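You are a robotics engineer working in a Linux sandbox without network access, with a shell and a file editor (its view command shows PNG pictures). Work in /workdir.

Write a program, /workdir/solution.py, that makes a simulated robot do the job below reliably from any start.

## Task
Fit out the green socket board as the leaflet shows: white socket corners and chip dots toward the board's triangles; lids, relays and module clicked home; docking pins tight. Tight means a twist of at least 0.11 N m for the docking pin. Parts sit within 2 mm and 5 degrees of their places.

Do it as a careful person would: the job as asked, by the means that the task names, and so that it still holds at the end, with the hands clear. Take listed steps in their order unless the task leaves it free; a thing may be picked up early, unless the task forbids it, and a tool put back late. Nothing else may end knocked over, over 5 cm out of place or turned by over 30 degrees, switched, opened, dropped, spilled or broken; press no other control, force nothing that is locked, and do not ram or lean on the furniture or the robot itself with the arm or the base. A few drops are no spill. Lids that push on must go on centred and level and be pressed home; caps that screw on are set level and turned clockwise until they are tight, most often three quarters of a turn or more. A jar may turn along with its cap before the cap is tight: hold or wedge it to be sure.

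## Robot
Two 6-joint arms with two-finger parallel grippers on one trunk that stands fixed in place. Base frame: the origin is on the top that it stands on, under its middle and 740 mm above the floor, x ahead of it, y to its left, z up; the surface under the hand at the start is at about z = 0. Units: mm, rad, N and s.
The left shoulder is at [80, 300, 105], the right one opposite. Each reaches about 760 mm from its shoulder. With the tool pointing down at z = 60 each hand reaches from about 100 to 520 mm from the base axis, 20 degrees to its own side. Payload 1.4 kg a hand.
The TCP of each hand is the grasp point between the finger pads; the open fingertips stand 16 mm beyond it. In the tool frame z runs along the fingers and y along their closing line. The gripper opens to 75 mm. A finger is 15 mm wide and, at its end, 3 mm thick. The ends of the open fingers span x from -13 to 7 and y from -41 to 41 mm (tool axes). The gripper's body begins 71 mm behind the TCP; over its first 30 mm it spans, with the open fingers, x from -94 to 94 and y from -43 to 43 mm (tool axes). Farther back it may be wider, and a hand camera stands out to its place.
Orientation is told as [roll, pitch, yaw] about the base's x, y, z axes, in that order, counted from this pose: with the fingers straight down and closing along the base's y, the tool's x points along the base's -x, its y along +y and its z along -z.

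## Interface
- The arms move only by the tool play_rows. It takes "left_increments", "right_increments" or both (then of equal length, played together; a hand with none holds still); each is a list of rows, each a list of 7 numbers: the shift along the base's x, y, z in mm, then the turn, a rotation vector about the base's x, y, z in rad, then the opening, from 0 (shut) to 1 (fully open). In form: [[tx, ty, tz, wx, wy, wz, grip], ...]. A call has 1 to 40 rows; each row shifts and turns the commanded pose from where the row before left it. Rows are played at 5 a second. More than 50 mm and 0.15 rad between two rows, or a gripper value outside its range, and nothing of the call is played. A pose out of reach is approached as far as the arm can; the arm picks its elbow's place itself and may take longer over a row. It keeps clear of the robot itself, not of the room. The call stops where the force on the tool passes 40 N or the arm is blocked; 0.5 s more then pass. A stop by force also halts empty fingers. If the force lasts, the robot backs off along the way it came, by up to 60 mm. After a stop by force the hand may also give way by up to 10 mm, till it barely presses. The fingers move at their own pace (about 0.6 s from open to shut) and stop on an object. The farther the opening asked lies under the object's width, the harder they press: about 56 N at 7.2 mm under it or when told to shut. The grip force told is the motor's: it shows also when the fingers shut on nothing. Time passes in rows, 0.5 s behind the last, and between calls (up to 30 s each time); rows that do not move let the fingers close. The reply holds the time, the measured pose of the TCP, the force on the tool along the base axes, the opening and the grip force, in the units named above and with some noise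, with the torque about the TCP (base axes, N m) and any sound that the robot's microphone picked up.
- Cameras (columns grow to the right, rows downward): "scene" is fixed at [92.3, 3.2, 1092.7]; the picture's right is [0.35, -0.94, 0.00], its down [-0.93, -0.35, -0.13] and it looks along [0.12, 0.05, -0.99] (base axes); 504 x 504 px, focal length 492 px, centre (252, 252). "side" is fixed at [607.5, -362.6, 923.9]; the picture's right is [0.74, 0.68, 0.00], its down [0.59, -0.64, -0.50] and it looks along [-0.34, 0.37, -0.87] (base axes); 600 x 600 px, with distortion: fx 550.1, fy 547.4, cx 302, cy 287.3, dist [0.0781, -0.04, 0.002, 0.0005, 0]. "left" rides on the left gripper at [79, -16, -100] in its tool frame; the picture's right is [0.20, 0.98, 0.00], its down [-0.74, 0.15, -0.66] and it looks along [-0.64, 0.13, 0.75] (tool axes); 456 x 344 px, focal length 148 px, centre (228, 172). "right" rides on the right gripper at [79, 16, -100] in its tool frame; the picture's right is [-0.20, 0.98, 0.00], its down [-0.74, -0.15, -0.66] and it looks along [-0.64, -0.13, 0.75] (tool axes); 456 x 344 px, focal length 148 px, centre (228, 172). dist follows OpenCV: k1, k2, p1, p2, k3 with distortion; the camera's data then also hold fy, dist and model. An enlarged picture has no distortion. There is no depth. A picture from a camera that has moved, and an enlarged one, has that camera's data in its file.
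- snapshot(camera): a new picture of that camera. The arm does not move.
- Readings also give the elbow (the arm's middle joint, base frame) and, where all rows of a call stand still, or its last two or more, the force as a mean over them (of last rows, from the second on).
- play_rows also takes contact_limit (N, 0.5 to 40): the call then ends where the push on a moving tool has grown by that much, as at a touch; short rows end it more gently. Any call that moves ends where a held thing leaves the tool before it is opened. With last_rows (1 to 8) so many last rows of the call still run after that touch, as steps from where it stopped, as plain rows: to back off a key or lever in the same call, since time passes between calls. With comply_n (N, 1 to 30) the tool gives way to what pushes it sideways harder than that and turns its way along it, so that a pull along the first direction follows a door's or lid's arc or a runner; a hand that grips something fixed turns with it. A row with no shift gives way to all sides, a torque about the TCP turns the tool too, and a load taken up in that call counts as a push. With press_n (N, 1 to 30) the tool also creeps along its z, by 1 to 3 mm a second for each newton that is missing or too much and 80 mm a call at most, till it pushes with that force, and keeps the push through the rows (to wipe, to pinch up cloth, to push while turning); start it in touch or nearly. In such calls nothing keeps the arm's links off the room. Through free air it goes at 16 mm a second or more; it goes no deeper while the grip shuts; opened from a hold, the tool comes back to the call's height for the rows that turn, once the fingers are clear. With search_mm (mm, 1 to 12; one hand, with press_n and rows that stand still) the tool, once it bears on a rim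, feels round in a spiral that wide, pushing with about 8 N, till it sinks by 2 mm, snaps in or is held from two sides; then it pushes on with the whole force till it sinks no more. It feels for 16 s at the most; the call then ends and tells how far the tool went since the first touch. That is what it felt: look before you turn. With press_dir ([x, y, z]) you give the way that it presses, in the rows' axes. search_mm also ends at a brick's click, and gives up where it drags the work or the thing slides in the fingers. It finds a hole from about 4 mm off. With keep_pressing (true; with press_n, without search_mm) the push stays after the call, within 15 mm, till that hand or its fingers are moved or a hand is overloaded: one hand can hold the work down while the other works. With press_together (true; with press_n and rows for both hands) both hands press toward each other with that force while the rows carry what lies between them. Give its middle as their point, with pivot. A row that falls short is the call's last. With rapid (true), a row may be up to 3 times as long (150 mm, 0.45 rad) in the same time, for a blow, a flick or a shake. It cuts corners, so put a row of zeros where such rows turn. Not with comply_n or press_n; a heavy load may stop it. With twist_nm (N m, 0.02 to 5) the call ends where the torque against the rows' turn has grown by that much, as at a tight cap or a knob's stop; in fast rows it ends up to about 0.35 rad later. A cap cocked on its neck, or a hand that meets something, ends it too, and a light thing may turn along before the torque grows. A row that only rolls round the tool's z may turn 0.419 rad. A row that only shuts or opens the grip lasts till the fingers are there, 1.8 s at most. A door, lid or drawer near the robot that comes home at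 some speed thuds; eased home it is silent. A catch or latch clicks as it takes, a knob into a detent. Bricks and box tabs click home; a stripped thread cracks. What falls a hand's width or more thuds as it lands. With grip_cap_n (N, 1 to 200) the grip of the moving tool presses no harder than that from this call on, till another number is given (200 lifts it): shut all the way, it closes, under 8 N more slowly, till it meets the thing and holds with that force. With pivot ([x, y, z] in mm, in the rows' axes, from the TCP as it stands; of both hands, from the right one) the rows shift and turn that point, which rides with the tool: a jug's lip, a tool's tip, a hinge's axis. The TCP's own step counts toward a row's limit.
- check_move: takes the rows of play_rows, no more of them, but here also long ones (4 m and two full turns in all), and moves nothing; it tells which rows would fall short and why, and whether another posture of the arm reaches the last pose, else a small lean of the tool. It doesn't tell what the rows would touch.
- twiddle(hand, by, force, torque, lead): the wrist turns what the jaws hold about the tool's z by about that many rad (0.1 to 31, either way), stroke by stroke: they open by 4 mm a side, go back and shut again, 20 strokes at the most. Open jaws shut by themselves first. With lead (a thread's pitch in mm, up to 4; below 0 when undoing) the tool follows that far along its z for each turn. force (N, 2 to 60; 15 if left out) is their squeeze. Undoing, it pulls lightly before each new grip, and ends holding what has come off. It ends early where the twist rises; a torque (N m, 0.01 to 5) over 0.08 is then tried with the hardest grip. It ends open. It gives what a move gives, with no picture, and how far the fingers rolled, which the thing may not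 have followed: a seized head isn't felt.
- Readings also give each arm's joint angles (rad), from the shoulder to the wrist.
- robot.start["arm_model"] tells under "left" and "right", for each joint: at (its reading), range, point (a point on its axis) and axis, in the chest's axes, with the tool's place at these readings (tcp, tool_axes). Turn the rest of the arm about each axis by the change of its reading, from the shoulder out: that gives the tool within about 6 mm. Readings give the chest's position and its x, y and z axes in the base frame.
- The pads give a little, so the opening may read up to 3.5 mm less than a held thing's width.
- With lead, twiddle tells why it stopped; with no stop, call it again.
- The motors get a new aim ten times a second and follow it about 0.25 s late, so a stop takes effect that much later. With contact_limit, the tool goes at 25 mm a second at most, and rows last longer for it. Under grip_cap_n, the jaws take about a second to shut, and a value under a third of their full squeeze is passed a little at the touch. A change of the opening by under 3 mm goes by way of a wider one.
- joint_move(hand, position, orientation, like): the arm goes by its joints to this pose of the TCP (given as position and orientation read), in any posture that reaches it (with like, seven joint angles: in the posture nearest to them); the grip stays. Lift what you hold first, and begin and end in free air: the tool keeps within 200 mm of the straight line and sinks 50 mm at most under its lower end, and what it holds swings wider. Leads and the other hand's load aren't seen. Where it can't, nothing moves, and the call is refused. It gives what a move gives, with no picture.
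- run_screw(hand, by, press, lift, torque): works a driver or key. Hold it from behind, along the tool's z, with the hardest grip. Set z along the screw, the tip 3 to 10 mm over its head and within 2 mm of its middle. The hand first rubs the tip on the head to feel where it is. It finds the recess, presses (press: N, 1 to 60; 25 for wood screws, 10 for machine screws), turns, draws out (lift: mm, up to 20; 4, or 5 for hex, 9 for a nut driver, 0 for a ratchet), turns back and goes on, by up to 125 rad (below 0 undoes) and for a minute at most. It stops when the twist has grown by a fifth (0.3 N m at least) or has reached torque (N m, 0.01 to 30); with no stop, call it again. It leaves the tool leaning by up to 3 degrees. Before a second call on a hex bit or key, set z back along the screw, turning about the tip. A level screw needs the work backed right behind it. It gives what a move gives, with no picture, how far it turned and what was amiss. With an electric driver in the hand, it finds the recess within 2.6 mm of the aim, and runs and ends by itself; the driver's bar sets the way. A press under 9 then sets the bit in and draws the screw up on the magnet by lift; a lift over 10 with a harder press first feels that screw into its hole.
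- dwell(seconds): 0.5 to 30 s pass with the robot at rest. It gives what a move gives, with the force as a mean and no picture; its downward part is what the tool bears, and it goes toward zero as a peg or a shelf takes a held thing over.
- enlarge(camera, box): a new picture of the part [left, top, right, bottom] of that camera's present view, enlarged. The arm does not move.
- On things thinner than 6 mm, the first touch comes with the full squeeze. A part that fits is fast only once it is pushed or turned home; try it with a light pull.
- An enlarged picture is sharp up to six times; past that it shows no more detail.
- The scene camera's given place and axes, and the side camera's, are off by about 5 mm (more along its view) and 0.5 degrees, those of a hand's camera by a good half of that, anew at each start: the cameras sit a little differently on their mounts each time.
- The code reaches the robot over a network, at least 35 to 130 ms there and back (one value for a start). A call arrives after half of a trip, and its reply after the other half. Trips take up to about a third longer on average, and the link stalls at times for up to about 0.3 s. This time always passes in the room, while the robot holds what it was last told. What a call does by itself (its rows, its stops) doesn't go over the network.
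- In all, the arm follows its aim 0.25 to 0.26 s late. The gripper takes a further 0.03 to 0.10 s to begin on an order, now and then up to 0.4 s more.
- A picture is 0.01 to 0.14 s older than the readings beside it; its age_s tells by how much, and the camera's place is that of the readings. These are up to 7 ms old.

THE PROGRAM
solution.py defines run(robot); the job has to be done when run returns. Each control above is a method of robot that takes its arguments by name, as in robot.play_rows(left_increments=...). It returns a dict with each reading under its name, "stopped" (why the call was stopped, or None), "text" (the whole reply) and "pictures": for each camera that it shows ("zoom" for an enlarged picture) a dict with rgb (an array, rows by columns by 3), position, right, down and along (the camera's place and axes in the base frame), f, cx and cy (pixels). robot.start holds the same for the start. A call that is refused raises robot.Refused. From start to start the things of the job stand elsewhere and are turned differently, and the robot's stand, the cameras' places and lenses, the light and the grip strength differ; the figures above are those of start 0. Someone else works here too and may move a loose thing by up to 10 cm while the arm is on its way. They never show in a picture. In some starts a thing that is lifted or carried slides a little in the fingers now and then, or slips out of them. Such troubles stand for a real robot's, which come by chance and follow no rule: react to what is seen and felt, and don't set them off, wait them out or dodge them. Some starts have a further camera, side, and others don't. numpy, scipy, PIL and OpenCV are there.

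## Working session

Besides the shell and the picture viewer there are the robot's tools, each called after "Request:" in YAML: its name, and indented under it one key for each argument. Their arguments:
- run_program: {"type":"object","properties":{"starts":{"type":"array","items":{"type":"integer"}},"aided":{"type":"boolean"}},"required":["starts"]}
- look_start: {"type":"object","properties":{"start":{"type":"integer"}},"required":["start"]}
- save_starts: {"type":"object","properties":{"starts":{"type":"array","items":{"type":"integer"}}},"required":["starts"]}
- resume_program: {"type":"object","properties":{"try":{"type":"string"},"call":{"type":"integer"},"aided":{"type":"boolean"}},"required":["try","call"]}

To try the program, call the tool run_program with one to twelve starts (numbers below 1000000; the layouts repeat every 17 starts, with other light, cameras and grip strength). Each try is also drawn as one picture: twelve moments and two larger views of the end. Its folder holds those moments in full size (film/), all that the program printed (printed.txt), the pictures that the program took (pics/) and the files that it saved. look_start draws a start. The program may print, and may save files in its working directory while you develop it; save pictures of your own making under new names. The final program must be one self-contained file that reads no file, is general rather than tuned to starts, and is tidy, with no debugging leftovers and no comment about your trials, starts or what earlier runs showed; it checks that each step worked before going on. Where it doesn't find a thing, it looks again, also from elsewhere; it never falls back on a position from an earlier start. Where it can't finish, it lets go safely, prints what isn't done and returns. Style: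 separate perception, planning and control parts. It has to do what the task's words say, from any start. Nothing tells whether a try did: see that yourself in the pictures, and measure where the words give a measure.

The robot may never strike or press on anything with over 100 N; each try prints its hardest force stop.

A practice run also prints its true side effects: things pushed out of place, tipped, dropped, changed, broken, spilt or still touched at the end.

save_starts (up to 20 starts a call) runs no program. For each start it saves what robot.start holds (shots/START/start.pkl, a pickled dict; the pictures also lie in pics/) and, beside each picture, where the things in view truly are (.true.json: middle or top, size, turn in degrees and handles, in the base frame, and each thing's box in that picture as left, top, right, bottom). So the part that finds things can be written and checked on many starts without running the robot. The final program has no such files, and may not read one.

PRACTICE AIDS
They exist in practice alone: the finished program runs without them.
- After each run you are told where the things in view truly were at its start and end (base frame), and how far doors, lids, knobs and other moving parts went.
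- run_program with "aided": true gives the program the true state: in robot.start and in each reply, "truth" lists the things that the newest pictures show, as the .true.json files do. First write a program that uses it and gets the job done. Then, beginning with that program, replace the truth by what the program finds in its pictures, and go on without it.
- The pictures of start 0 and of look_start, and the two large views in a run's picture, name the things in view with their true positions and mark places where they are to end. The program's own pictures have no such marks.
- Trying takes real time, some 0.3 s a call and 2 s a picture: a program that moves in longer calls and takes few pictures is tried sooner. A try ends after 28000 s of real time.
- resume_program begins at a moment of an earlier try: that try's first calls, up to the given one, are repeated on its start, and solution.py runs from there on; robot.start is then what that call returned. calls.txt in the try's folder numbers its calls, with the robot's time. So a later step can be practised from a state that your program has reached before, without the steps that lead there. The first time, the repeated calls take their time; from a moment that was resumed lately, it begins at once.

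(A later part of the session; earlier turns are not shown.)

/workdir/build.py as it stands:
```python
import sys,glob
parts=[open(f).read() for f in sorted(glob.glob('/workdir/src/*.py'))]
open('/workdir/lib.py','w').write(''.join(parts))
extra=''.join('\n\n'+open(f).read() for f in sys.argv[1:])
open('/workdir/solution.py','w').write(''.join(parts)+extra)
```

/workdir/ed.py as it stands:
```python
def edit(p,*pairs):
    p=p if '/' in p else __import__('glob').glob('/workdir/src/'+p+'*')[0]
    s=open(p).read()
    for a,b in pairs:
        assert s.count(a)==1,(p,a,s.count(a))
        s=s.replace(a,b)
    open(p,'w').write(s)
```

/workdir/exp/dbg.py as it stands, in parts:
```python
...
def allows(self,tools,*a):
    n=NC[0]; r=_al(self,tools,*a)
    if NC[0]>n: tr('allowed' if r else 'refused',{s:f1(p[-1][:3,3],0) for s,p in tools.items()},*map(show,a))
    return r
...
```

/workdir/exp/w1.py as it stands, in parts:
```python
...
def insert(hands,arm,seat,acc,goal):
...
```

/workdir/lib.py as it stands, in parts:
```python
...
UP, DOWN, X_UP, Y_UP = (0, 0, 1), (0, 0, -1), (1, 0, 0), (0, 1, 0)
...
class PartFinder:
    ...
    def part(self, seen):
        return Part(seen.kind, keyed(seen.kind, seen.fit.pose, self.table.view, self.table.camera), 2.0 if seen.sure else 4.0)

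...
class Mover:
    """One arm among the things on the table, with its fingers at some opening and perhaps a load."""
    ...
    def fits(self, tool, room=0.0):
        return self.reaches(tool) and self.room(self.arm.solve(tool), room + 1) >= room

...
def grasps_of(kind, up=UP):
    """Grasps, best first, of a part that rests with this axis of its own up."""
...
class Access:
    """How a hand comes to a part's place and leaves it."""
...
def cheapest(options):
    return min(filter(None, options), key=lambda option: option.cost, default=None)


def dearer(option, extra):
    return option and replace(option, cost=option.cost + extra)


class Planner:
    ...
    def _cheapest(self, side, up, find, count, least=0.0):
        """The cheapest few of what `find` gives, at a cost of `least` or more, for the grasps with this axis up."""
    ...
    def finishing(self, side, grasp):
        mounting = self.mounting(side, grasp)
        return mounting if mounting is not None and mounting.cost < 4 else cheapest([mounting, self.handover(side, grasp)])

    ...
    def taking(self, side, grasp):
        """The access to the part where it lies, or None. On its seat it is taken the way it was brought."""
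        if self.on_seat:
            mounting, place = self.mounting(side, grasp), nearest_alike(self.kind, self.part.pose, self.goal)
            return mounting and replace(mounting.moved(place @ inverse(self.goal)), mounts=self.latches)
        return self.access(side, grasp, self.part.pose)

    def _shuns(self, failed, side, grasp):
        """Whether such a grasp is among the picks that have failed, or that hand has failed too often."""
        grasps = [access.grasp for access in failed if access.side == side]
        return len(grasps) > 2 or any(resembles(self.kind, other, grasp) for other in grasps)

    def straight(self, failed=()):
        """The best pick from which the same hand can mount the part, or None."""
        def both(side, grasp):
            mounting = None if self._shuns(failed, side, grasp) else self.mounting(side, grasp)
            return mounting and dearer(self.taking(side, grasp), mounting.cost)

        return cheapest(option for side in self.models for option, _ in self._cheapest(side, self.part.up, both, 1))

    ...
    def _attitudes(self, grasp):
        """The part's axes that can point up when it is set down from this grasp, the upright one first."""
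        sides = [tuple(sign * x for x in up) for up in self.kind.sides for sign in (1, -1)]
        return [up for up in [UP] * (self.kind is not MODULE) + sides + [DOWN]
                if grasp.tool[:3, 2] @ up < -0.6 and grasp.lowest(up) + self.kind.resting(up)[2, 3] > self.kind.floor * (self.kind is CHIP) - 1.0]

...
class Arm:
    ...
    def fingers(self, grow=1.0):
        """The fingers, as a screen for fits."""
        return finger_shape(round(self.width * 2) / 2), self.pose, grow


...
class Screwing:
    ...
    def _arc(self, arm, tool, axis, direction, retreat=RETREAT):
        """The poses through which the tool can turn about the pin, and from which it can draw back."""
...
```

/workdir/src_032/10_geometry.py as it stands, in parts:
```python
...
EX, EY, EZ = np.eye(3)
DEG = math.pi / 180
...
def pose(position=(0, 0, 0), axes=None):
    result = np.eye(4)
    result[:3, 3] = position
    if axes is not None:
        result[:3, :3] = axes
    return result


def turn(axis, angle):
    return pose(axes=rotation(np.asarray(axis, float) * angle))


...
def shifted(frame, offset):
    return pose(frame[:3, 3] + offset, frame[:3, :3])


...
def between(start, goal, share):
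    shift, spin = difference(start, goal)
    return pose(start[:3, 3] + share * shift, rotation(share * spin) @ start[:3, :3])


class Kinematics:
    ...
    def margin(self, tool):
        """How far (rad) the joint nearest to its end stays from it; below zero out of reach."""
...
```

Request:
run_program:
  starts: [51,55,56,60,61,62,63,76,42]

```text
start 51: the program ran to its end; ended at 1810 s after 1700 calls; force stops 0; side effects: lb relay2 is still touched; picture: runs/040_start51/film.png
truly, at the start (base frame, mm): test socket middle [490.0, 48.0, 8.0], turned 68.0 degrees; set-up chip middle [305.0, -132.0, 23.0], turned -180.0 degrees; heat sink middle [498.0, 192.0, 14.0], turned -33.0 degrees; test socket middle [321.0, 342.0, 8.0], turned -106.0 degrees; set-up chip middle [305.0, -204.0, 23.0], turned -90.0 degrees; heat sink middle [534.0, 399.0, 14.0], turned -66.0 degrees; socket lid middle [200.0, 9.0, 9.0], turned 153.0 degrees; docking pin middle [141.0, 128.0, 26.0], turned -175.0 degrees; socket lid middle [457.0, 368.0, 9.0], turned -122.0 degrees; docking pin middle [177.0, -191.0, 26.0], turned 22.0 degrees; plug-in relay middle [483.0, -130.0, 16.0], turned 135.0 degrees; plug-in relay middle [562.0, -244.0, 16.0], turned 65.0 degrees; plug-in relay middle [500.0, -44.0, 16.0], turned -81.0 degrees; plug-in relay middle [277.0, -61.0, 11.0], turned 100.0 degrees; memory module middle [498.0, -205.0, 6.0], turned 94.0 degrees; relay and chip board middle [365.0, -168.0, 11.0], turned -90.0 degrees
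truly, at the end (base frame, mm): test socket middle [345.0, 25.0, 26.0], turned -89.0 degrees; set-up chip middle [343.0, 109.0, 31.0], turned -89.0 degrees; heat sink middle [345.0, 25.0, 47.0], turned 91.0 degrees; test socket middle [343.0, 110.0, 26.0], turned -89.0 degrees; set-up chip middle [345.0, 26.0, 31.0], turned -89.0 degrees; heat sink middle [343.0, 109.0, 47.0], turned 90.0 degrees; socket lid middle [345.0, 25.0, 33.0], turned -179.0 degrees; docking pin middle [343.0, 171.0, 42.0], turned -53.0 degrees; socket lid middle [343.0, 110.0, 33.0], turned -179.0 degrees; docking pin middle [346.0, -35.0, 42.0], turned -62.0 degrees; plug-in relay middle [415.0, 34.0, 35.0], turned -89.0 degrees; plug-in relay middle [562.0, -244.0, 16.0], turned 65.0 degrees; plug-in relay middle [414.0, 138.0, 49.0], turned -89.0 degrees; plug-in relay middle [277.0, -61.0, 11.0], turned 100.0 degrees; memory module middle [498.0, -205.0, 6.0], turned 94.0 degrees; socket board middle [366.0, 68.0, 14.0], turned -89.0 degrees
309 Setback: the right docking pin is not yet tight.
489 Setback: the right docking pin is not yet tight.
665 Setback: the right docking pin is not yet tight.
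847 Setback: the right docking pin is not yet tight.
1392 Setback: the lid is not where it was.
CAPPED
calls 1701 t 1810.0 real 2016 cpu 111

start 55: the program ran to its end; ended at 1234 s after 1184 calls; force stops 0; side effects: none; picture: runs/040_start55/film.png
truly, at the start (base frame, mm): test socket middle [354.0, 211.0, 8.0], turned -66.0 degrees; set-up chip middle [292.0, -212.0, 23.0], turned -176.0 degrees; heat sink middle [440.0, 198.0, 14.0], turned -80.0 degrees; test socket middle [144.0, 147.0, 8.0], turned 27.0 degrees; set-up chip middle [297.0, -284.0, 23.0], turned -86.0 degrees; heat sink middle [210.0, 333.0, 14.0], turned -3.0 degrees; socket lid middle [243.0, 162.0, 9.0], turned 70.0 degrees; docking pin middle [349.0, -371.0, 26.0], turned -36.0 degrees; socket lid middle [382.0, 302.0, 9.0], turned 93.0 degrees; docking pin middle [548.0, -359.0, 26.0], turned -29.0 degrees; plug-in relay middle [180.0, -355.0, 16.0], turned -48.0 degrees; plug-in relay middle [497.0, -252.0, 16.0], turned 59.0 degrees; plug-in relay middle [175.0, 6.0, 16.0], turned -23.0 degrees; plug-in relay middle [178.0, -308.0, 16.0], turned -25.0 degrees; memory module middle [208.0, -183.0, 6.0], turned -89.0 degrees; thumb nut middle [381.0, 395.0, 17.0], turned -90.0 degrees
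truly, at the end (base frame, mm): test socket middle [342.0, 11.0, 26.0], turned -90.0 degrees; set-up chip middle [341.0, -72.0, 31.0], turned -90.0 degrees; heat sink middle [342.0, 11.0, 47.0], turned -1.0 degrees; test socket middle [341.0, -72.0, 26.0], turned -91.0 degrees; set-up chip middle [342.0, 11.0, 31.0], turned -90.0 degrees; heat sink middle [341.0, -72.0, 47.0], turned -90.0 degrees; socket lid middle [342.0, 11.0, 33.0], turned 89.0 degrees; docking pin middle [341.0, -133.0, 42.0], turned 13.0 degrees; socket lid middle [341.0, -72.0, 33.0], turned 90.0 degrees; docking pin middle [342.0, 73.0, 42.0], turned 78.0 degrees; plug-in relay middle [411.0, -66.0, 35.0], turned 90.0 degrees; plug-in relay middle [412.0, 4.0, 35.0], turned 90.0 degrees; plug-in relay middle [412.0, 37.0, 35.0], turned -90.0 degrees; plug-in relay middle [411.0, -99.0, 35.0], turned -90.0 degrees; memory module middle [411.0, -31.0, 34.0], turned -90.0 degrees; suction cup middle [329.0, 395.0, 21.0], turned -90.0 degrees
372 Setback: the socket slipped out of the left hand.
1184 The board is fitted out.
calls 1184 t 1232.8 real 1611 cpu 107

start 56: the program ran to its end; ended at 1593 s after 1666 calls; force stops 0; side effects: none; picture: runs/040_start56/film.png
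truly, at the start (base frame, mm): test socket middle [114.0, 38.0, 8.0], turned 25.0 degrees; set-up chip middle [255.0, -182.0, 23.0], turned 180.0 degrees; heat sink middle [47.0, 154.0, 14.0], turned -43.0 degrees; test socket middle [220.0, 203.0, 8.0], turned 51.0 degrees; set-up chip middle [255.0, -254.0, 23.0], turned -90.0 degrees; heat sink middle [183.0, 348.0, 14.0], turned 138.0 degrees; socket lid middle [386.0, 212.0, 9.0], turned -126.0 degrees; docking pin middle [451.0, 47.0, 26.0], turned -124.0 degrees; socket lid middle [400.0, 351.0, 9.0], turned 81.0 degrees; docking pin middle [445.0, -92.0, 26.0], turned -43.0 degrees; plug-in relay middle [421.0, -32.0, 16.0], turned 48.0 degrees; plug-in relay middle [470.0, -166.0, 16.0], turned 101.0 degrees; plug-in relay middle [465.0, -42.0, 16.0], turned -103.0 degrees; plug-in relay middle [179.0, -280.0, 16.0], turned -149.0 degrees; memory module middle [380.0, -117.0, 6.0], turned 12.0 degrees; relay and chip board middle [315.0, -218.0, 11.0], turned -90.0 degrees
truly, at the end (base frame, mm): test socket middle [293.0, -22.0, 26.0], turned -90.0 degrees; set-up chip middle [293.0, -22.0, 31.0], turned -90.0 degrees; heat sink middle [293.0, -22.0, 47.0], turned 0.0 degrees; set-up chip middle [293.0, 62.0, 31.0], turned -91.0 degrees; heat sink middle [294.0, 62.0, 47.0], turned 90.0 degrees; socket lid middle [293.0, -22.0, 33.0], turned 180.0 degrees; docking pin middle [294.0, 123.0, 42.0], turned 90.0 degrees; socket lid middle [293.0, 62.0, 33.0], turned 90.0 degrees; docking pin middle [293.0, -83.0, 42.0], turned -24.0 degrees; plug-in relay middle [363.0, -15.0, 35.0], turned 90.0 degrees; plug-in relay middle [363.0, -48.0, 35.0], turned -90.0 degrees; plug-in relay middle [364.0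, 88.0, 35.0], turned -90.0 degrees; plug-in relay middle [363.0, 55.0, 35.0], turned -90.0 degrees; memory module middle [364.0, 20.0, 34.0], turned 90.0 degrees; suction cup middle [279.0, 445.0, 21.0], turned -90.0 degrees; suction cup middle [279.0, 487.0, 21.0], turned -90.0 degrees
1666 The board is fitted out.
calls 1666 t 1591.5 real 1947 cpu 142

start 60: the program ran to its end; ended at 1273 s after 1279 calls; force stops 0; side effects: none; picture: runs/040_start60/film.png
truly, at the start (base frame, mm): test socket middle [124.0, -12.0, 8.0], turned -129.0 degrees; set-up chip middle [324.0, -235.0, 23.0], turned 175.0 degrees; heat sink middle [517.0, 313.0, 14.0], turned 148.0 degrees; test socket middle [245.0, 178.0, 8.0], turned -152.0 degrees; set-up chip middle [319.0, -307.0, 23.0], turned -95.0 degrees; heat sink middle [399.0, 293.0, 14.0], turned -88.0 degrees; socket lid middle [362.0, 184.0, 9.0], turned 138.0 degrees; docking pin middle [170.0, -251.0, 26.0], turned -15.0 degrees; socket lid middle [131.0, 172.0, 9.0], turned 40.0 degrees; docking pin middle [247.0, 86.0, 26.0], turned 70.0 degrees; plug-in relay middle [251.0, -151.0, 16.0], turned 24.0 degrees; plug-in relay middle [480.0, -122.0, 16.0], turned -100.0 degrees; plug-in relay middle [484.0, -4.0, 16.0], turned 28.0 degrees; plug-in relay middle [595.0, -244.0, 16.0], turned 58.0 degrees; memory module middle [153.0, -108.0, 6.0], turned -180.0 degrees; relay and chip board middle [381.0, -276.0, 11.0], turned -95.0 degrees
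truly, at the end (base frame, mm): test socket middle [343.0, -72.0, 26.0], turned -90.0 degrees; set-up chip middle [343.0, -72.0, 31.0], turned -90.0 degrees; heat sink middle [342.0, -73.0, 47.0], turned 0.0 degrees; test socket middle [343.0, 12.0, 26.0], turned -90.0 degrees; set-up chip middle [343.0, 12.0, 31.0], turned -90.0 degrees; heat sink middle [343.0, 12.0, 47.0], turned 0.0 degrees; socket lid middle [343.0, 12.0, 33.0], turned 180.0 degrees; docking pin middle [343.0, -133.0, 42.0], turned 119.0 degrees; socket lid middle [343.0, -72.0, 33.0], turned -90.0 degrees; docking pin middle [343.0, 73.0, 42.0], turned 72.0 degrees; plug-in relay middle [413.0, -65.0, 35.0], turned 90.0 degrees; plug-in relay middle [413.0, -98.0, 35.0], turned -90.0 degrees; plug-in relay middle [413.0, 38.0, 35.0], turned 90.0 degrees; plug-in relay middle [413.0, 5.0, 35.0], turned 90.0 degrees; memory module middle [413.0, -30.0, 34.0], turned -90.0 degrees; suction cup middle [329.0, 395.0, 21.0], turned -90.0 degrees
1050 Setback: the black relay slipped out of the right hand.
1279 The board is fitted out.
calls 1279 t 1271.7 real 1581 cpu 112

start 61: the program ran to its end; ended at 1373 s after 1377 calls; force stops 0; side effects: none; picture: runs/040_start61/film.png
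truly, at the start (base frame, mm): test socket middle [209.0, 5.0, 8.0], turned 175.0 degrees; set-up chip middle [305.0, -232.0, 23.0], turned 180.0 degrees; heat sink middle [483.0, -56.0, 14.0], turned -120.0 degrees; test socket middle [260.0, 213.0, 8.0], turned -70.0 degrees; set-up chip middle [305.0, -304.0, 23.0], turned -90.0 degrees; heat sink middle [528.0, 232.0, 14.0], turned -10.0 degrees; socket lid middle [456.0, 316.0, 9.0], turned 117.0 degrees; docking pin middle [503.0, -316.0, 26.0], turned -79.0 degrees; socket lid middle [421.0, 207.0, 9.0], turned 124.0 degrees; docking pin middle [382.0, -424.0, 26.0], turned -164.0 degrees; plug-in relay middle [249.0, -151.0, 16.0], turned 52.0 degrees; plug-in relay middle [472.0, 99.0, 16.0], turned -119.0 degrees; plug-in relay middle [507.0, -111.0, 16.0], turned -136.0 degrees; plug-in relay middle [182.0, -300.0, 16.0], turned -114.0 degrees; memory module middle [157.0, -201.0, 6.0], turned 82.0 degrees; relay and chip board middle [365.0, -268.0, 11.0], turned -90.0 degrees
truly, at the end (base frame, mm): test socket middle [343.0, -72.0, 26.0], turned -90.0 degrees; set-up chip middle [342.0, -73.0, 31.0], turned -90.0 degrees; heat sink middle [343.0, -72.0, 47.0], turned -180.0 degrees; set-up chip middle [343.0, 12.0, 31.0], turned -90.0 degrees; heat sink middle [343.0, 12.0, 47.0], turned 90.0 degrees; socket lid middle [343.0, 12.0, 33.0], turned -180.0 degrees; docking pin middle [343.0, 73.0, 42.0], turned 0.0 degrees; socket lid middle [343.0, -72.0, 33.0], turned 0.0 degrees; docking pin middle [343.0, -133.0, 42.0], turned -118.0 degrees; plug-in relay middle [412.0, -66.0, 35.0], turned 90.0 degrees; plug-in relay middle [413.0, 5.0, 35.0], turned 90.0 degrees; plug-in relay middle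 [413.0, 38.0, 35.0], turned -90.0 degrees; plug-in relay middle [413.0, -98.0, 35.0], turned 90.0 degrees; memory module middle [413.0, -31.0, 34.0], turned -90.0 degrees; suction cup middle [329.0, 395.0, 21.0], turned -90.0 degrees; suction cup middle [329.0, 437.0, 21.0], turned -90.0 degrees
642 Setback: the left hand did not get hold of the lid.
760 Setback: the heat sink slipped out of the right hand.
804 Setback: the heat sink on site 2 does not sit in its place.
1377 The board is fitted out.
calls 1377 t 1372.3 real 1730 cpu 114

start 62: the program ran to its end; ended at 1375 s after 1507 calls; force stops 0; side effects: none; picture: runs/040_start62/film.png
truly, at the start (base frame, mm): test socket middle [236.0, 339.0, 8.0], turned -16.0 degrees; set-up chip middle [217.0, -228.0, 23.0], turned 178.0 degrees; heat sink middle [396.0, 159.0, 14.0], turned 128.0 degrees; test socket middle [326.0, 259.0, 8.0], turned 177.0 degrees; set-up chip middle [214.0, -300.0, 23.0], turned -92.0 degrees; heat sink middle [301.0, 168.0, 14.0], turned -18.0 degrees; socket lid middle [459.0, 248.0, 9.0], turned 135.0 degrees; docking pin middle [186.0, -141.0, 26.0], turned 67.0 degrees; socket lid middle [199.0, 112.0, 9.0], turned 5.0 degrees; docking pin middle [246.0, -384.0, 10.0], turned -5.0 degrees; plug-in relay middle [477.0, -175.0, 16.0], turned -25.0 degrees; plug-in relay middle [487.0, -101.0, 16.0], turned -141.0 degrees; plug-in relay middle [350.0, -406.0, 16.0], turned -65.0 degrees; plug-in relay middle [447.0, -365.0, 16.0], turned -50.0 degrees; memory module middle [474.0, -227.0, 6.0], turned 49.0 degrees; thumb nut middle [381.0, 395.0, 17.0], turned -90.0 degrees
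truly, at the end (base frame, mm): test socket middle [342.0, -71.0, 26.0], turned -90.0 degrees; set-up chip middle [342.0, -72.0, 31.0], turned -90.0 degrees; heat sink middle [343.0, 13.0, 47.0], turned 90.0 degrees; test socket middle [343.0, 13.0, 26.0], turned -90.0 degrees; set-up chip middle [343.0, 12.0, 31.0], turned -90.0 degrees; heat sink middle [343.0, -71.0, 47.0], turned 0.0 degrees; socket lid middle [343.0, 13.0, 33.0], turned 90.0 degrees; docking pin middle [343.0, 74.0, 42.0], turned 115.0 degrees; socket lid middle [342.0, -71.0, 33.0], turned -90.0 degrees; docking pin middle [342.0, -132.0, 42.0], turned -114.0 degrees; plug-in relay middle [413.0, 39.0, 35.0], turned 90.0 degrees; plug-in relay middle [413.0, 5.0, 35.0], turned -90.0 degrees; plug-in relay middle [412.0, -65.0, 35.0], turned 90.0 degrees; plug-in relay middle [412.0, -98.0, 35.0], turned 90.0 degrees; memory module middle [412.0, -29.0, 34.0], turned -90.0 degrees; suction cup middle [329.0, 395.0, 21.0], turned -90.0 degrees
223 Setback: the docking pin is not where it was.
1507 The board is fitted out.
calls 1507 t 1374.5 real 1741 cpu 115

start 63: the program ran to its end; ended at 1356 s after 1700 calls; force stops 0; side effects: none; picture: runs/040_start63/film.png
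truly, at the start (base frame, mm): test socket middle [398.0, 138.0, 8.0], turned 65.0 degrees; set-up chip middle [209.0, -298.0, 23.0], turned 175.0 degrees; heat sink middle [204.0, 309.0, 14.0], turned -38.0 degrees; test socket middle [174.0, 115.0, 8.0], turned 83.0 degrees; set-up chip middle [202.0, -370.0, 23.0], turned -95.0 degrees; heat sink middle [260.0, 89.0, 14.0], turned 173.0 degrees; socket lid middle [178.0, -27.0, 9.0], turned 71.0 degrees; docking pin middle [430.0, -57.0, 26.0], turned 92.0 degrees; socket lid middle [482.0, 191.0, 9.0], turned 79.0 degrees; docking pin middle [291.0, -227.0, 26.0], turned 175.0 degrees; plug-in relay middle [49.0, -181.0, 16.0], turned 121.0 degrees; plug-in relay middle [427.0, -134.0, 16.0], turned -136.0 degrees; plug-in relay middle [160.0, -88.0, 16.0], turned -94.0 degrees; plug-in relay middle [426.0, -360.0, 16.0], turned 46.0 degrees; memory module middle [446.0, -276.0, 6.0], turned -168.0 degrees; thumb nut middle [331.0, 345.0, 17.0], turned -90.0 degrees
truly, at the end (base frame, mm): test socket middle [292.0, -38.0, 26.0], turned -90.0 degrees; set-up chip middle [292.0, -123.0, 31.0], turned -90.0 degrees; heat sink middle [292.0, -38.0, 47.0], turned 0.0 degrees; test socket middle [292.0, -123.0, 26.0], turned -90.0 degrees; set-up chip middle [292.0, -38.0, 31.0], turned -91.0 degrees; heat sink middle [292.0, -123.0, 47.0], turned -90.0 degrees; socket lid middle [292.0, -123.0, 33.0], turned 0.0 degrees; docking pin middle [291.0, -184.0, 42.0], turned -97.0 degrees; socket lid middle [292.0, -38.0, 33.0], turned 0.0 degrees; docking pin middle [293.0, 22.0, 42.0], turned -139.0 degrees; plug-in relay middle [49.0, -181.0, 16.0], turned 121.0 degrees; plug-in relay middle [427.0, -134.0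, 16.0], turned -136.0 degrees; plug-in relay middle [362.0, -13.0, 35.0], turned -90.0 degrees; plug-in relay middle [426.0, -360.0, 16.0], turned 46.0 degrees; memory module middle [446.0, -276.0, 6.0], turned -168.0 degrees; suction cup middle [279.0, 387.0, 21.0], turned -90.0 degrees
704 Setback: the heat sink is not where it was.
CAPPED
calls 1701 t 1355.8 real 1579 cpu 88

start 76: the program ran to its end; ended at 509 s after 628 calls; force stops 0; side effects: none; picture: runs/040_start76/film.png
truly, at the start (base frame, mm): test socket middle [218.0, -96.0, 8.0], turned -9.0 degrees; set-up chip middle [196.0, -294.0, 23.0], turned -178.0 degrees; heat sink middle [494.0, -215.0, 14.0], turned 156.0 degrees; test socket middle [478.0, 234.0, 8.0], turned 172.0 degrees; set-up chip middle [198.0, -366.0, 23.0], turned -88.0 degrees; heat sink middle [66.0, 76.0, 14.0], turned -22.0 degrees; socket lid middle [418.0, 89.0, 9.0], turned 18.0 degrees; docking pin middle [161.0, -127.0, 26.0], turned -175.0 degrees; socket lid middle [351.0, 203.0, 9.0], turned -93.0 degrees; docking pin middle [475.0, -298.0, 26.0], turned 179.0 degrees; plug-in relay middle [255.0, -200.0, 16.0], turned -12.0 degrees; plug-in relay middle [217.0, -188.0, 16.0], turned -88.0 degrees; plug-in relay middle [491.0, -367.0, 16.0], turned 44.0 degrees; plug-in relay middle [124.0, -335.0, 8.0], turned 93.0 degrees; memory module middle [248.0, -419.0, 6.0], turned -90.0 degrees; thumb nut middle [381.0, 345.0, 17.0], turned -90.0 degrees
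truly, at the end (base frame, mm): test socket middle [218.0, -96.0, 8.0], turned -9.0 degrees; set-up chip middle [196.0, -294.0, 23.0], turned -178.0 degrees; heat sink middle [494.0, -215.0, 14.0], turned 156.0 degrees; test socket middle [478.0, 234.0, 8.0], turned 172.0 degrees; set-up chip middle [198.0, -366.0, 23.0], turned -88.0 degrees; heat sink middle [66.0, 76.0, 14.0], turned -22.0 degrees; socket lid middle [418.0, 89.0, 9.0], turned 18.0 degrees; docking pin middle [161.0, -127.0, 26.0], turned -175.0 degrees; socket lid middle [351.0, 203.0, 9.0], turned -93.0 degrees; docking pin middle [475.0, -298.0, 26.0], turned 179.0 degrees; plug-in relay middle [255.0, -200.0, 16.0], turned -12.0 degrees; plug-in relay middle [413.0, -45.0, 35.0], turned -90.0 degrees; plug-in relay middle [491.0, -367.0, 16.0], turned 44.0 degrees; plug-in relay middle [413.0, -148.0, 35.0], turned -90.0 degrees; memory module middle [248.0, -419.0, 6.0], turned -90.0 degrees; suction cup middle [329.0, 387.0, 21.0], turned -90.0 degrees
523 Setback: the black relay cannot get to its seat as it is held.
628 The board is fitted out.
calls 628 t 508.1 real 710 cpu 124

start 42: the program ran to its end; ended at 483 s after 610 calls; force stops 0; side effects: none; picture: runs/040_start42/film.png
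truly, at the start (base frame, mm): test socket middle [218.0, -96.0, 8.0], turned -9.0 degrees; set-up chip middle [196.0, -294.0, 23.0], turned -178.0 degrees; heat sink middle [494.0, -215.0, 14.0], turned 156.0 degrees; test socket middle [478.0, 234.0, 8.0], turned 172.0 degrees; set-up chip middle [198.0, -366.0, 23.0], turned -88.0 degrees; heat sink middle [66.0, 76.0, 14.0], turned -22.0 degrees; socket lid middle [418.0, 89.0, 9.0], turned 18.0 degrees; docking pin middle [161.0, -127.0, 26.0], turned -175.0 degrees; socket lid middle [351.0, 203.0, 9.0], turned -93.0 degrees; docking pin middle [475.0, -298.0, 26.0], turned 179.0 degrees; plug-in relay middle [255.0, -200.0, 16.0], turned -12.0 degrees; plug-in relay middle [217.0, -188.0, 16.0], turned -88.0 degrees; plug-in relay middle [491.0, -367.0, 16.0], turned 44.0 degrees; plug-in relay middle [124.0, -335.0, 8.0], turned 93.0 degrees; memory module middle [248.0, -419.0, 6.0], turned -90.0 degrees; thumb nut middle [381.0, 345.0, 17.0], turned -90.0 degrees
truly, at the end (base frame, mm): test socket middle [218.0, -96.0, 8.0], turned -9.0 degrees; set-up chip middle [196.0, -294.0, 23.0], turned -178.0 degrees; heat sink middle [494.0, -215.0, 14.0], turned 156.0 degrees; test socket middle [478.0, 234.0, 8.0], turned 172.0 degrees; set-up chip middle [198.0, -366.0, 23.0], turned -88.0 degrees; heat sink middle [66.0, 76.0, 14.0], turned -22.0 degrees; socket lid middle [418.0, 89.0, 9.0], turned 18.0 degrees; docking pin middle [161.0, -127.0, 26.0], turned -175.0 degrees; socket lid middle [351.0, 203.0, 9.0], turned -93.0 degrees; docking pin middle [475.0, -298.0, 26.0], turned 179.0 degrees; plug-in relay middle [289.0, -225.0, 16.0], turned -15.0 degrees; plug-in relay middle [413.0, -148.0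, 35.0], turned -90.0 degrees; plug-in relay middle [491.0, -367.0, 16.0], turned 44.0 degrees; plug-in relay middle [413.0, -45.0, 35.0], turned -90.0 degrees; memory module middle [248.0, -419.0, 6.0], turned -90.0 degrees; suction cup middle [329.0, 387.0, 21.0], turned -90.0 degrees
509 Setback: the black relay cannot get to its seat as it is held.
610 The board is fitted out.
calls 610 t 481.7 real 703 cpu 110
```

```bash
cd /workdir; grep -v "_measure\|search_shape\|fit_board\|track_held\|refused\|allowed" runs/040_start51/trace.txt | awk '$1>=95 && $1<=330' | cut -c1-150 | head -70; echo ...; grep -v "_measure\|search_shape\|fit_board\|track_held\|refused\|allowed" runs/040_start51/trace.txt | awk '$1>=845 && $1<=1030' | cut -c1-150 | tail -40
```

```text
  95  choose docking pin tries 13 failed 0
  97  = choose (docking pin[190 -191 26], right docking pin, Acc(right w20 gap6 lean0 at[190 -191 0] c0.6))  
  97  pick docking pin[190 -191 26] Acc(right w20 gap6 lean0 at[190 -191 0] c0.6)
 102     fit_resting 0.64 len 529 [-0.7 -0.8 -0.0][-0.3 0.0 -0.6]
 102     recognise 0.64 len 528 (0, 0, 1)
 105  choose docking pin tries 13 failed 0
 106  = choose (docking pin[189 -191 26], right docking pin, Acc(right w20 gap6 lean0 at[189 -191 -0] c0.6))  
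 106  pick docking pin[189 -191 26] Acc(right w20 gap6 lean0 at[189 -191 -0] c0.6)
 111     fit_resting 0.66 len 528 [-0.4 0.2 -0.0][-0.0 0.0 -0.5]
 111     recognise 0.66 len 527 (0, 0, 1)
 117   = take True F[-0 0 0] w18.4 
 120  = pick right  
 120  mount right right docking pin Acc(right w20 gap6 lean1 at[355 -32 16] c0.0 mounts)
 124   _insert right right docking pin [354.6 -31.8 15.7] [354.2 -31.0 99.7]
 133    = _slide_home True re 0.0 F[1 0 2] w18.3 
 134   = stroke (0.39, False) tq 0.08 F[6 4 4] w18.4 
 134   RELEASE F[6 4 4] w18.4
 137  _approach
 140  = _approach right  
 141  = _sight ([353.0 -31.5 15.2], 6.38)  
 144  = stroke (0.00, False) tq -0.04 F[-7 -6 0] w18.8 
 146  = _sight ([353.6 -31.7 15.4], 6.31)  
 150  = stroke (0.00, False) tq -0.02 F[-3 -4 -1] w18.7 
 152  = _sight ([354.2 -32.0 15.4], 6.31)  
 155  = stroke (0.00, False) tq -0.06 F[4 5 2] w18.5 
 157  = _sight ([354.6 -32.4 15.2], 6.39)  
 162  = stroke (0.00, False) tq 0.06 F[-1 -1 -0] w18.9 
 164  = _sight ([353.8 -31.7 15.4], 6.18)  
 167  = stroke (0.00, False) tq -0.05 F[6 6 5] w18.8 
 169  = _sight ([354.2 -31.9 15.3], 6.17)  
 172  = stroke (0.00, False) tq -0.06 F[4 5 2] w18.8 
 174  = _sight ([354.4 -32.3 15.5], 6.14)  
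 177  = stroke (0.00, False) tq 0.05 F[-5 -5 -0] w18.6 
 179  = _sight ([353.8 -31.6 15.3], 6.15)  
 185  = stroke (0.00, False) tq -0.03 F[0 -0 1] w18.7 
 187  = _sight ([354.2 -31.8 15.2], 6.04)  
 191  = stroke (0.00, False) tq -0.03 F[-0 -1 -0] w18.4 
 193  = _sight ([354.1 -32.0 15.4], 6.24)  
 197  = stroke (0.00, False) tq -0.01 F[-0 -0 1] w19.0 
 199  = _sight ([353.9 -32.0 15.5], 6.24)  
 204  = stroke (0.00, False) tq -0.08 F[6 4 2] w18.4 
 206  = _sight ([354.3 -31.9 15.2], 6.37)  
 209  = stroke (0.00, False) tq 0.02 F[-0 -0 0] w18.5 
 211  = _sight ([354.4 -32.0 15.2], 6.16)  
 214  = stroke (0.00, False) tq -0.01 F[1 0 1] w18.6 
 216  = _sight ([354.9 -32.5 15.6], 6.09)  
 221  = stroke (0.00, False) tq 0.09 F[-0 -2 0] w18.4 
 223  = _sight ([354.2 -32.3 15.3], 6.03)  
 227  = stroke (0.00, False) tq 0.02 F[-0 -0 1] w18.6 
 229  = _sight ([354.6 -32.4 15.3], 6.24)  
 232  = stroke (0.00, False) tq -0.09 F[5 4 2] w18.5 
 234  = _sight ([354.4 -32.3 15.3], 6.00)  
 238  = stroke (0.00, False) tq -0.02 F[-5 -4 -0] w18.5 
 240  = _sight ([353.9 -31.7 15.3], 6.15)  
 243  = stroke (0.00, False) tq -0.03 F[1 0 -0] w18.7 
 245  = _sight ([354.2 -31.6 15.5], 6.31)  
 248  = stroke (0.00, False) tq 0.0 F[1 0 -0] w18.7 
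 250  = _sight ([354.3 -31.9 15.2], 6.22)  
 253  = stroke (0.00, False) tq 0.0 F[-0 -0 -0] w18.5 
 255  = _sight ([354.2 -32.0 15.3], 6.32)  
 258  = stroke (0.00, False) tq -0.01 F[1 1 1] w18.6 
 260  = _sight ([354.4 -32.4 15.2], 6.10)  
 263  = stroke (0.00, False) tq 0.05 F[0 1 1] w18.8 
 265  = _sight ([354.6 -32.2 15.5], 6.29)  
 269  = stroke (0.00, False) tq -0.04 F[3 2 2] w18.5 
 271  = _sight ([354.5 -32.3 15.4], 6.24)  
 275  = stroke (0.00, False) tq 0.0 F[1 1 1] w18.6 
 277  = _sight ([354.7 -32.4 15.3], 6.11)  
 280  = stroke (0.00, False) tq -0.02 F[2 3 1] w18.9 
 282  = _sight ([354.9 -32.4 15.4], 6.11)  
...
 900  = _sight ([356.2 -33.4 15.4], 4.58)  
 904  = stroke (1.43, False) tq 0.07 F[6 6 0] w18.8 
 906  = _sight ([356.6 -33.5 15.3], 4.45)  
 910  = stroke (1.41, False) tq 0.05 F[5 4 -0] w18.4 
 912  = _sight ([356.7 -33.9 15.3], 4.28)  
 917  = stroke (1.42, False) tq 0.08 F[4 2 0] w18.4 
 919  = _sight ([356.8 -34.1 15.3], 4.04)  
 926  = stroke (1.42, False) tq 0.06 F[4 3 1] w18.6 
 928  = _sight ([356.5 -33.9 15.3], 3.80)  
 934  = stroke (1.42, False) tq 0.1 F[5 3 5] w18.5 
 936  = _sight ([355.8 -33.0 15.2], 3.51)  
 940  = stroke (1.55, False) tq 0.07 F[4 2 3] w18.6 
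 942  = _sight ([355.9 -33.2 15.2], 3.34)  
 947  = stroke (1.55, False) tq 0.08 F[5 4 0] w18.6 
 949  = _sight ([356.5 -33.8 15.1], 2.84)  
 953  = stroke (1.54, False) tq 0.08 F[4 4 1] w18.3 
 955  = _sight ([356.4 -33.9 15.5], 2.79)  
 960  = stroke (1.54, False) tq 0.08 F[6 2 2] w18.5 
 962  = _sight ([356.1 -33.6 15.4], 2.55)  
 967  = stroke (1.55, False) tq 0.11 F[6 4 2] w18.7 
 969  = _sight ([356.8 -34.3 15.1], 2.35)  
 974  = stroke (1.54, False) tq 0.08 F[3 2 0] w18.1 
 976  = _sight ([356.8 -33.9 15.4], 1.55)  
 980  = stroke (1.55, False) tq 0.09 F[7 4 1] w18.5 
 982  = _sight ([357.2 -34.6 15.1], 1.35)  
 986  = stroke (1.67, False) tq 0.09 F[1 3 -1] w18.4 
 988  = _sight ([357.4 -34.7 15.5], 1.30)  
 994  = stroke (1.68, False) tq 0.05 F[2 1 3] w18.7 
 996  = _sight ([357.2 -34.4 15.6], 1.06)  
1001  = stroke (1.67, False) tq 0.09 F[6 4 2] w18.8 
1003  = _sight ([357.3 -34.5 15.4], 0.94)  
1007  = stroke (1.67, False) tq 0.12 F[2 4 2] w18.1 
1009  = _sight ([357.4 -34.5 15.2], 0.65)  
1013  = stroke (1.79, False) tq 0.06 F[3 3 2] w18.6 
1015  = _sight ([357.1 -34.5 15.3], 0.43)  
1019  = stroke (3.89, False) tq 0.08 F[2 2 0] w19.1 
1021  = _sight ([357.2 -34.5 15.3], 0.00)  
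1026    !! stopped in row 5 (right hand): the torque grew by the amount asked; the commanded pose is now the measured one 
1026  = stroke (0.51, True) tq -0.09 F[3 3 2] w18.4 
1028  = _sight ([356.9 -34.4 15.6], 0.00)  
```

```bash
cd /workdir && for s in 51 55 56 60 61 62 63 76; do echo $s $(grep -c "refused" runs/040_start$s/trace.txt) $(grep -c allowed runs/040_start$s/trace.txt); done; grep -v "_measure\|search_shape\|fit_\|track_held\|refused\|allowed\|_sight\|stroke" runs/040_start63/trace.txt | awk '$1>=850' | cut -c1-170 | head -50; grep "refused\|allowed" runs/040_start63/trace.txt | awk '$1>=1000' | awk '{print $2,$3,$4,$5,$6,$7}' | sed -n '1,12p;200,212p'
```

```text
51 1 3
55 0 125
56 352 95
60 110 68
61 27 126
62 120 180
63 601 40
76 157 29
1248  = choose (orange relay[170 -86 16], orange relay in K1, Acc(left w16 gap6 lean1 at[171 -86 0] c0.5))  cpu 12s
1248  pick orange relay[170 -86 16] Acc(left w16 gap6 lean1 at[171 -86 0] c0.5)
1253     recognise 0.63 len 639 (0, 0, 1)
1259   = take True F[-0 4 1] w15.1 
1262  = pick left  
1262  mount left orange relay in K1 Acc(left w16 gap6 lean1 at[373 -9 19] c0.0 mounts)
1267   _insert left orange relay in K1 [373.4 -9.2 18.8] [373.7 -6.3 81.9]
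1279      !!  {'heard': 'snap'}
1282    = press None F[-6 5 6] w15.1 
1282    = _click_home True re 3.2 F[-6 5 6] w15.1 
1282   RELEASE F[-6 5 6] w15.1
1285 = attempt None  cpu 14s
1285 attempt orange relay tries 13 failed 0
1287  STATE 1287 t 1195.9 real 1383 cpu 82
1298  choose orange relay tries 12 failed 0
1701   CAP
refused {'left': '[69 -174 31]'} 35.00
refused {'left': '[69 -174 31]'} 30.00
refused {'left': '[69 -174 31]'} 30.00
refused {'left': '[69 -174 31]'} 30.00
refused {'left': '[69 -174 31]'} 26.40
refused {'left': '[69 -174 31]'} 26.40
refused {'left': '[69 -174 31]'} 26.40
refused {'left': '[67 -175 35]'} 35.00
refused {'left': '[67 -175 35]'} 35.00
refused {'left': '[67 -175 35]'} 35.00
refused {'left': '[67 -175 35]'} 30.00
refused {'left': '[67 -175 35]'} 30.00
refused {'left': '[66 -176 28]'} 26.40
refused {'left': '[56 -172 32]'} 29.00
refused {'left': '[56 -172 32]'} 24.00
refused {'left': '[56 -172 32]'} 20.40
refused {'left': '[62 -178 28]'} 35.00
refused {'left': '[62 -178 28]'} 35.00
refused {'left': '[62 -178 28]'} 35.00
refused {'left': '[62 -178 28]'} 30.00
refused {'left': '[62 -178 28]'} 30.00
refused {'left': '[62 -178 28]'} 30.00
refused {'left': '[62 -178 28]'} 26.40
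refused {'left': '[62 -178 28]'} 26.40
refused {'left': '[62 -178 28]'} 26.40
```

```bash
cd /workdir && cat > /tmp/e5.py <<'EOF'
import sys,re; sys.path.insert(0,'/workdir')
from ed import edit
def cut(p,a,b,new):
    p=__import__('glob').glob('/workdir/src/'+p+'*')[0]; s=open(p).read()
    i=s.index(a); j=s.index(b,i) if b else len(s); open(p,'w').write(s[:i]+new+s[j:])
edit('66_',('''                cost = gap_cost + (3 - room) / 4 + max(0, 0.25 - margin) * 3
                access = Access(side, grasp, place, tool, lifted, clear, opening, cost)
                if mover.fits(clear) and mover.fits(between(lifted, clear, 0.5)) and self.allows({side: access.poses}, opening):
                    return access
''','''                if mover.fits(clear) and mover.fits(between(lifted, clear, 0.5)):
                    cost = gap_cost + (3 - room) / 4 + max(0, 0.25 - margin) * 3
                    return Access(side, grasp, place, tool, lifted, clear, opening, cost)
'''),
('''        for gap_cost, finger_gap in ((0, 6.5), (0.6, 4.0), (2.0, 2.2)):
''','''        for finger_gap, gap_cost in FINGER_GAPS.items():
'''),
('''STAGING_COST, HANDOVER_COST = 6.0, 8.0
''','''FINGER_GAPS = {6.5: 0.0, 4.0: 0.6, 2.2: 2.0}    # between an open finger and the part, with their costs
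STAGING_COST, HANDOVER_COST = 6.0, 8.0
'''))
cut('66_','    def _cheapest(','    def finishing(','''    def _in_order(self, sides, up, find, least=0.0):
        """What `find` gives, at a cost of `least` or more, for the grasps with this axis up; with the grasps, the cheapest first."""
        found = []
        for grasp in grasps_of(self.kind, up):
            while found and found[0][0].cost < grasp.cost + least:
                yield found.pop(0)
            found += [(dearer(option, grasp.cost), grasp) for side in sides if (option := find(side, grasp))]
            found.sort(key=lambda pair: pair[0].cost)
        yield from found

    def finishers(self, side, up):
        """The best grasps, on the part with this axis up, from which it needs no setting down again; with their costs."""
        find, least, count = (self.mounting, 0.0, 60) if up == UP else (self.finishing, HANDOVER_COST + 1, 4)
        return [(option.cost, grasp) for option, grasp in itertools.islice(self._in_order([side], up, find, least), count)]

''')
cut('66_','    def straight(','    def _ways_out','''    def _permitted(self, picks):
        """Those of these picks that the robot lets its hands make; an eased plan also tries them with less open fingers."""
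        for pick in picks:
            openings = [pick.opening] + [pick.grasp.width + 2 * min(FINGER_GAPS)] * (self.slack > 0)
            opening = next((opening for opening in openings if self.allows({pick.side: pick.poses}, opening)), None)
            if opening is not None:
                yield replace(pick, opening=opening)

    def straight_picks(self, failed):
        """The picks, the best first, from which the same hand can mount the part."""
        def both(side, grasp):
            mounting = None if self._shuns(failed, side, grasp) else self.mounting(side, grasp)
            return mounting and dearer(self.taking(side, grasp), mounting.cost)

        return (pick for pick, _ in self._in_order(self.models, self.part.up, both))

    def pick(self, failed, may_stage):
        """The best pick from which the part can get to its seat in any way, or None."""
        best = next(self._permitted(self.straight_picks(failed)), None)
        if self.on_seat or (best is not None and best.cost < STAGING_COST + 4):
            return best
        picks = [pick for pick, grasp in self._in_order(self.models, self.part.up, self.taking) if not self._shuns(failed, pick.side, grasp)]
        steep = [pick for pick in picks if UP in self._attitudes(pick.grasp)]
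        for way, options, count, least in ((partial(self.staging, upright=True), steep, 6 * may_stage, STAGING_COST + 4),
                                           (self.handover, picks, 60, HANDOVER_COST + 4),
                                           (partial(self.staging, upright=False), picks, 12 * may_stage, STAGING_COST + HANDOVER_COST + 8)):
            for option in itertools.islice(self._permitted(options), count):
                if best is not None and best.cost < option.cost + least:
                    break
                onward = way(option.side, option.grasp)
                best = cheapest([best, onward and dearer(option, onward.cost)])
        return best

''')
edit('80_',('''getattr(planners[pair].straight(step.failed), "cost", 20.0)''','''next((pick.cost for pick in planners[pair].straight_picks(step.failed)), 20.0)'''))
cut('78_','    def _arc(','    @staticmethod','''    def _arc(self, arm, tool, axis, direction, margin=0.1):
        """The poses through which the tool can turn about the pin, with the joints this far from their limits."""
        mover, poses = Mover(arm.model, self.clutter, self.OPENING), []
        for angle in np.arange(1, 48) * self.STEP * direction:
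            turned = pose(axis) @ turn(EZ, angle) @ pose(-axis) @ tool
            if not mover.fits(turned, -1.0) or arm.model.actual.margin(turned) < margin:
                break
            poses.append(turned)
        return poses

''')
edit('78_',('''        options = [(self._arc(arm, self._grip_pose(self.place, 0, yaw), self.place[:3, 3], -1), arm)
                   for arm in self.hands.arms.values() for yaw in np.arange(12) * 30 * DEG]
''','''        options = [(self._drawable(arm, self._arc(arm, self._grip_pose(self.place, 0, yaw), self.place[:3, 3], -1, 0.14), self.RETREAT), arm)
                   for arm in self.hands.arms.values() for yaw in np.arange(12) * 30 * DEG]
'''),
('''    @staticmethod
    def _grip_pose''','''    @staticmethod
    def _drawable(arm, arc, retreat):
        """An arc, as far as the hand can draw back from its poses by this offset."""
        return list(itertools.takewhile(lambda tool: arm.model.actual.margin(shifted(tool, retreat)) > Mover.JOINT_MARGIN, arc))

    @staticmethod
    def _grip_pose'''),
('def stroke(self, arm, tool, axis, retreat=RETREAT):','def stroke(self, arm, tool, axis, retreat=(0, 0, 0)):'),
('arc = self._arc(arm, tool, axis, -1, retreat)','arc = self._drawable(arm, self._arc(arm, tool, axis, -1), retreat)'))
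EOF
python3 /tmp/e5.py; python3 build.py exp/dbg.py; python3 exp/undefined.py | grep -v "unused local"; sed -n 82,144p src/10_geometry.py; grep -v "_measure\|search_shape\|fit_board\|refused\|allowed\|_sight\|stroke" runs/040_start76/trace.txt | awk '$1>=200' | cut -c1-170 | head -70
```

```text
unused globals ['run']
unused member View rays
unused member Shape share
unused member Shape owner
class Kinematics:
    """One arm: a turning base, three parallel joints, a sideways joint and a roll."""

    MOVING = [0, 1, 3, 4, 5, 6]

    def __init__(self, model, chest):
        self.at = np.array(model["at"])[self.MOVING]
        self.limits = np.array(model["range"])[self.MOVING]
        self.points = transform(chest, np.array(model["point"])[self.MOVING])
        self.axes = unit(np.array(model["axis"])[self.MOVING] @ chest[:3, :3].T)
        self.tool = chest @ pose(model["tcp"], Rotation.from_matrix(np.array(model["tool_axes"]).T).as_matrix())
        self.stand = np.eye(4)
        base, shoulder, elbow, wrist, _, roll = self.points
        self.base = base[:2]
        self.forward = unit(np.cross(self.axes[1], EZ))
        self.centre = roll + self.axes[5] * ((self.points[4] - roll) @ self.axes[5])
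        self.centre_in_tool = transform(inverse(self.tool), self.centre)
        self.shoulder, self.upper, self.fore, self.hand = (
            complex(v @ self.forward, v[2]) for v in
            (shoulder - np.append(self.base, 0), elbow - shoulder, wrist - elbow, self.centre - wrist))

    def chain(self, joints):
        """The tool's pose, and a point on each joint's axis with that axis, at these joint angles."""
        frame, points, axes = self.stand, [], []
        for point, axis, angle in zip(self.points, self.axes, joints - self.at):
            points.append(transform(frame, point))
            axes.append(frame[:3, :3] @ axis)
            spin = rotation(axis * angle)
            frame = frame @ pose(point - spin @ point, spin)
        return frame @ self.tool, np.array(points), np.array(axes)

    def solve(self, tool):
        """The joint angles for a tool pose, with the elbow up; None where the arm is too short."""
        tool = inverse(self.stand) @ tool
        centre = transform(tool, self.centre_in_tool)
        offset = centre[:2] - self.base
        heading = wrap(math.atan2(offset[1], offset[0]) - math.atan2(self.forward[1], self.forward[0]))
        change = rotation(-EZ * heading) @ tool[:3, :3] @ self.tool[:3, :3].T
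        frame = np.column_stack([self.forward, self.axes[1], EZ])
        roll_axis = frame.T @ change @ self.axes[5]
        rest = frame.T @ self.axes[5]
        sign = math.copysign(1, rest[2])
        pitch = math.atan2(sign * roll_axis[0], sign * roll_axis[2]) - math.atan2(sign * rest[0], sign * rest[2])
        side = (math.asin(rest[1]) - math.asin(np.clip(roll_axis[1], -1, 1))) * sign * (self.axes[4] @ self.forward)
        left = rotation(-self.axes[4] * side) @ rotation(-self.axes[1] * pitch) @ change
        across = unit(np.cross(self.axes[5], self.forward))
        roll = math.atan2(np.cross(across, left @ across) @ self.axes[5], across @ left @ across)
        wrist = complex(np.hypot(*offset), centre[2]) - self.hand * np.exp(-1j * pitch) - self.shoulder
        cosine = (abs(wrist) ** 2 + abs(self.upper) ** 2 - abs(self.fore) ** 2) / (2 * abs(wrist) * abs(self.upper))
        if abs(cosine) >= 1:
            return None
        upper = wrist / abs(wrist) * abs(self.upper) * np.exp(1j * math.acos(cosine))
        lift, bend = -np.angle(upper / self.upper), -np.angle((wrist - upper) / self.fore)
        return self.at + np.array([heading * self.axes[0][2], lift, bend - lift, pitch - bend, side, roll])

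    def margin(self, tool):
        """How far (rad) the joint nearest to its end stays from it; below zero out of reach."""
        joints = self.solve(tool)
        if joints is None:
            return -1.0
        room = np.minimum(joints - self.limits[:, 0], self.limits[:, 1] - joints)
        room[2] = min(room[2], (joints[2] - 0.45) / 2)
        return room.min()
 200  choose black relay tries 12 failed 0
 287   SETBACK no hand can get the black relay to its seat
 287  drag_out black relay tries 12 failed 0
 290   drag black relay[130 -334 16] Acc(right w0.0 gap0 lean31 at[130 -334 0] c0.0) [-0.0 -60.3 0.0]
 295      fit_resting 0.39 len 693 [-5.5 5.6 0.0][0.0 -0.3 0.4]
 295      recognise 0.69 len 917 (0, 1, 0)
 297  = drag_out True  
 297  reconsider black relay
 297   _look_at [126.1 -335.3 7.9]
 301   found black relay[127 -334 8](0, 1, 0) | missing [] spare 0
 301 = attempt None  cpu 20s
 301 attempt black relay tries 12 failed 0
 303  STATE 303 t 261.9 real 364 cpu 57
 314  choose black relay tries 11 failed 0
 344   SETBACK no hand can get the black relay to its seat
 344  drag_out black relay tries 11 failed 0
 347   drag black relay[127 -334 8](0, 1, 0) Acc(right w0.0 gap0 lean35 at[143 -333 8] c0.0) [20.1 -34.8 0.0]
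 353      fit_resting 0.73 len 923 [-0.6 -2.2 -0.1][-0.0 0.2 -1.3]
 353      recognise 0.73 len 926 (0, 1, 0)
 357      fit_resting 0.73 len 950 [-0.1 -0.4 -0.1][0.0 0.1 -0.4]
 357      recognise 0.72 len 951 (0, 1, 0)
 363    dragged [121.8 -355.0 29.4] F[-1 4 10] w0.0
 366  = drag_out True  
 366  reconsider black relay
 366   _look_at [146.7 -371.0 7.8]
 370   found black relay[139 -365 8](0, 1, 0) | missing [] spare 0
 370 attempt black relay tries 11 failed 0
 372  STATE 372 t 309.4 real 418 cpu 63
 383  choose black relay tries 10 failed 0
 508  = choose (black relay[139 -365 8](0, 1, 0), black relay in K4, Acc(right w31 gap4 lean32 at[155 -364 8] c20.6))  
 508  pick black relay[139 -365 8](0, 1, 0) Acc(right w31 gap4 lean32 at[155 -364 8] c20.6)
 514     fit_resting 0.80 len 684 [0.6 -0.1 -0.0][0.1 -0.1 -0.1]
 514     recognise 0.80 len 684 (0, 1, 0)
 520   = take True F[0 0 0] w29.6 
 523     track_held 0.85 len 640 [-0.5 0.1 3.4][-0.5 2.6 -0.1]
 523  = pick right  
 523  SETBACK the black relay cannot get to its seat as it is held
 523 PRINT Setback: the black relay cannot get to its seat as it is held.
 523 attempt black relay tries 10 failed 1
 525  set_down right Acc(right w31 gap6 lean0 at[229 15 12] c0.0)
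 529     track_held 0.78 len 627 [-0.5 0.1 0.5][0.2 0.5 0.3]
 535  STATE 535 t 415.8 real 569 cpu 113
 546  choose black relay tries 9 failed 1
 546  = choose (black relay[229 -0 13](0, 1, 0), black relay in K4, Acc(right w22 gap6 lean54 at[229 15 12] c11.3))  
 546  pick black relay[229 -0 13](0, 1, 0) Acc(right w22 gap6 lean54 at[229 15 12] c11.3)
 551     fit_resting 0.26 len 801 [3.7 -16.6 -0.1][0.2 -0.0 -5.5]
 551     recognise 0.66 len 702 (0, 1, 0)
 553  choose black relay tries 9 failed 1
 553  = choose (black relay[233 1 7](0, 1, 0), black relay in K4, Acc(right w22 gap6 lean8 at[234 16 7] c13.3))  cpu 4s
 553  pick black relay[233 1 7](0, 1, 0) Acc(right w22 gap6 lean8 at[234 16 7] c13.3)
 558     fit_resting 0.69 len 739 [-0.3 -2.6 -0.2][0.2 -0.2 -0.0]
 558     recognise 0.55 len 747 (0, 0, 1)
 562   = take True F[3 3 1] w20.9 
 565     track_held 0.75 len 687 [0.0 0.0 2.0][0.3 0.1 0.4]
 565  = pick right  
 570  hand_over right Handover(w16 c12.1)
 573     track_held 0.80 len 680 [0.0 0.0 -0.0][0.0 -0.3 -0.4]
 585   = take True F[0 2 1] w15.0 
 588     track_held 0.71 len 592 [-3.9 -0.5 3.1][0.3 0.2 -0.4]
 590  = hand_over left  
 590  mount left black relay in K4 Acc(left w16 gap6 lean32 at[418 -147 19] c0.8 mounts)
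 594   _insert left black relay in K4 [417.8 -147.0 18.8] [418.1 -134.1 82.5]
 595      track_held 0.75 len 459 [-0.3 -0.0 0.1][0.0 0.7 0.0]
 597      track_held 0.72 len 456 [0.1 0.0 -0.0][0.1 -0.1 -0.1]
 599      track_held 0.74 len 453 [-0.1 -0.0 0.0][-0.0 0.2 0.1]
 601      track_held 0.74 len 456 [0.0 0.0 -0.0][0.0 -0.1 -0.3]
 603      track_held 0.72 len 455 [-0.0 -0.0 0.0][-0.1 0.0 0.4]
 606      track_held 0.76 len 384 [-0.0 -0.0 -0.0][0.0 0.1 -0.0]
 607      !!  {'heard': 'snap'}
 610    = press None F[-5 11 11] w14.9 
```

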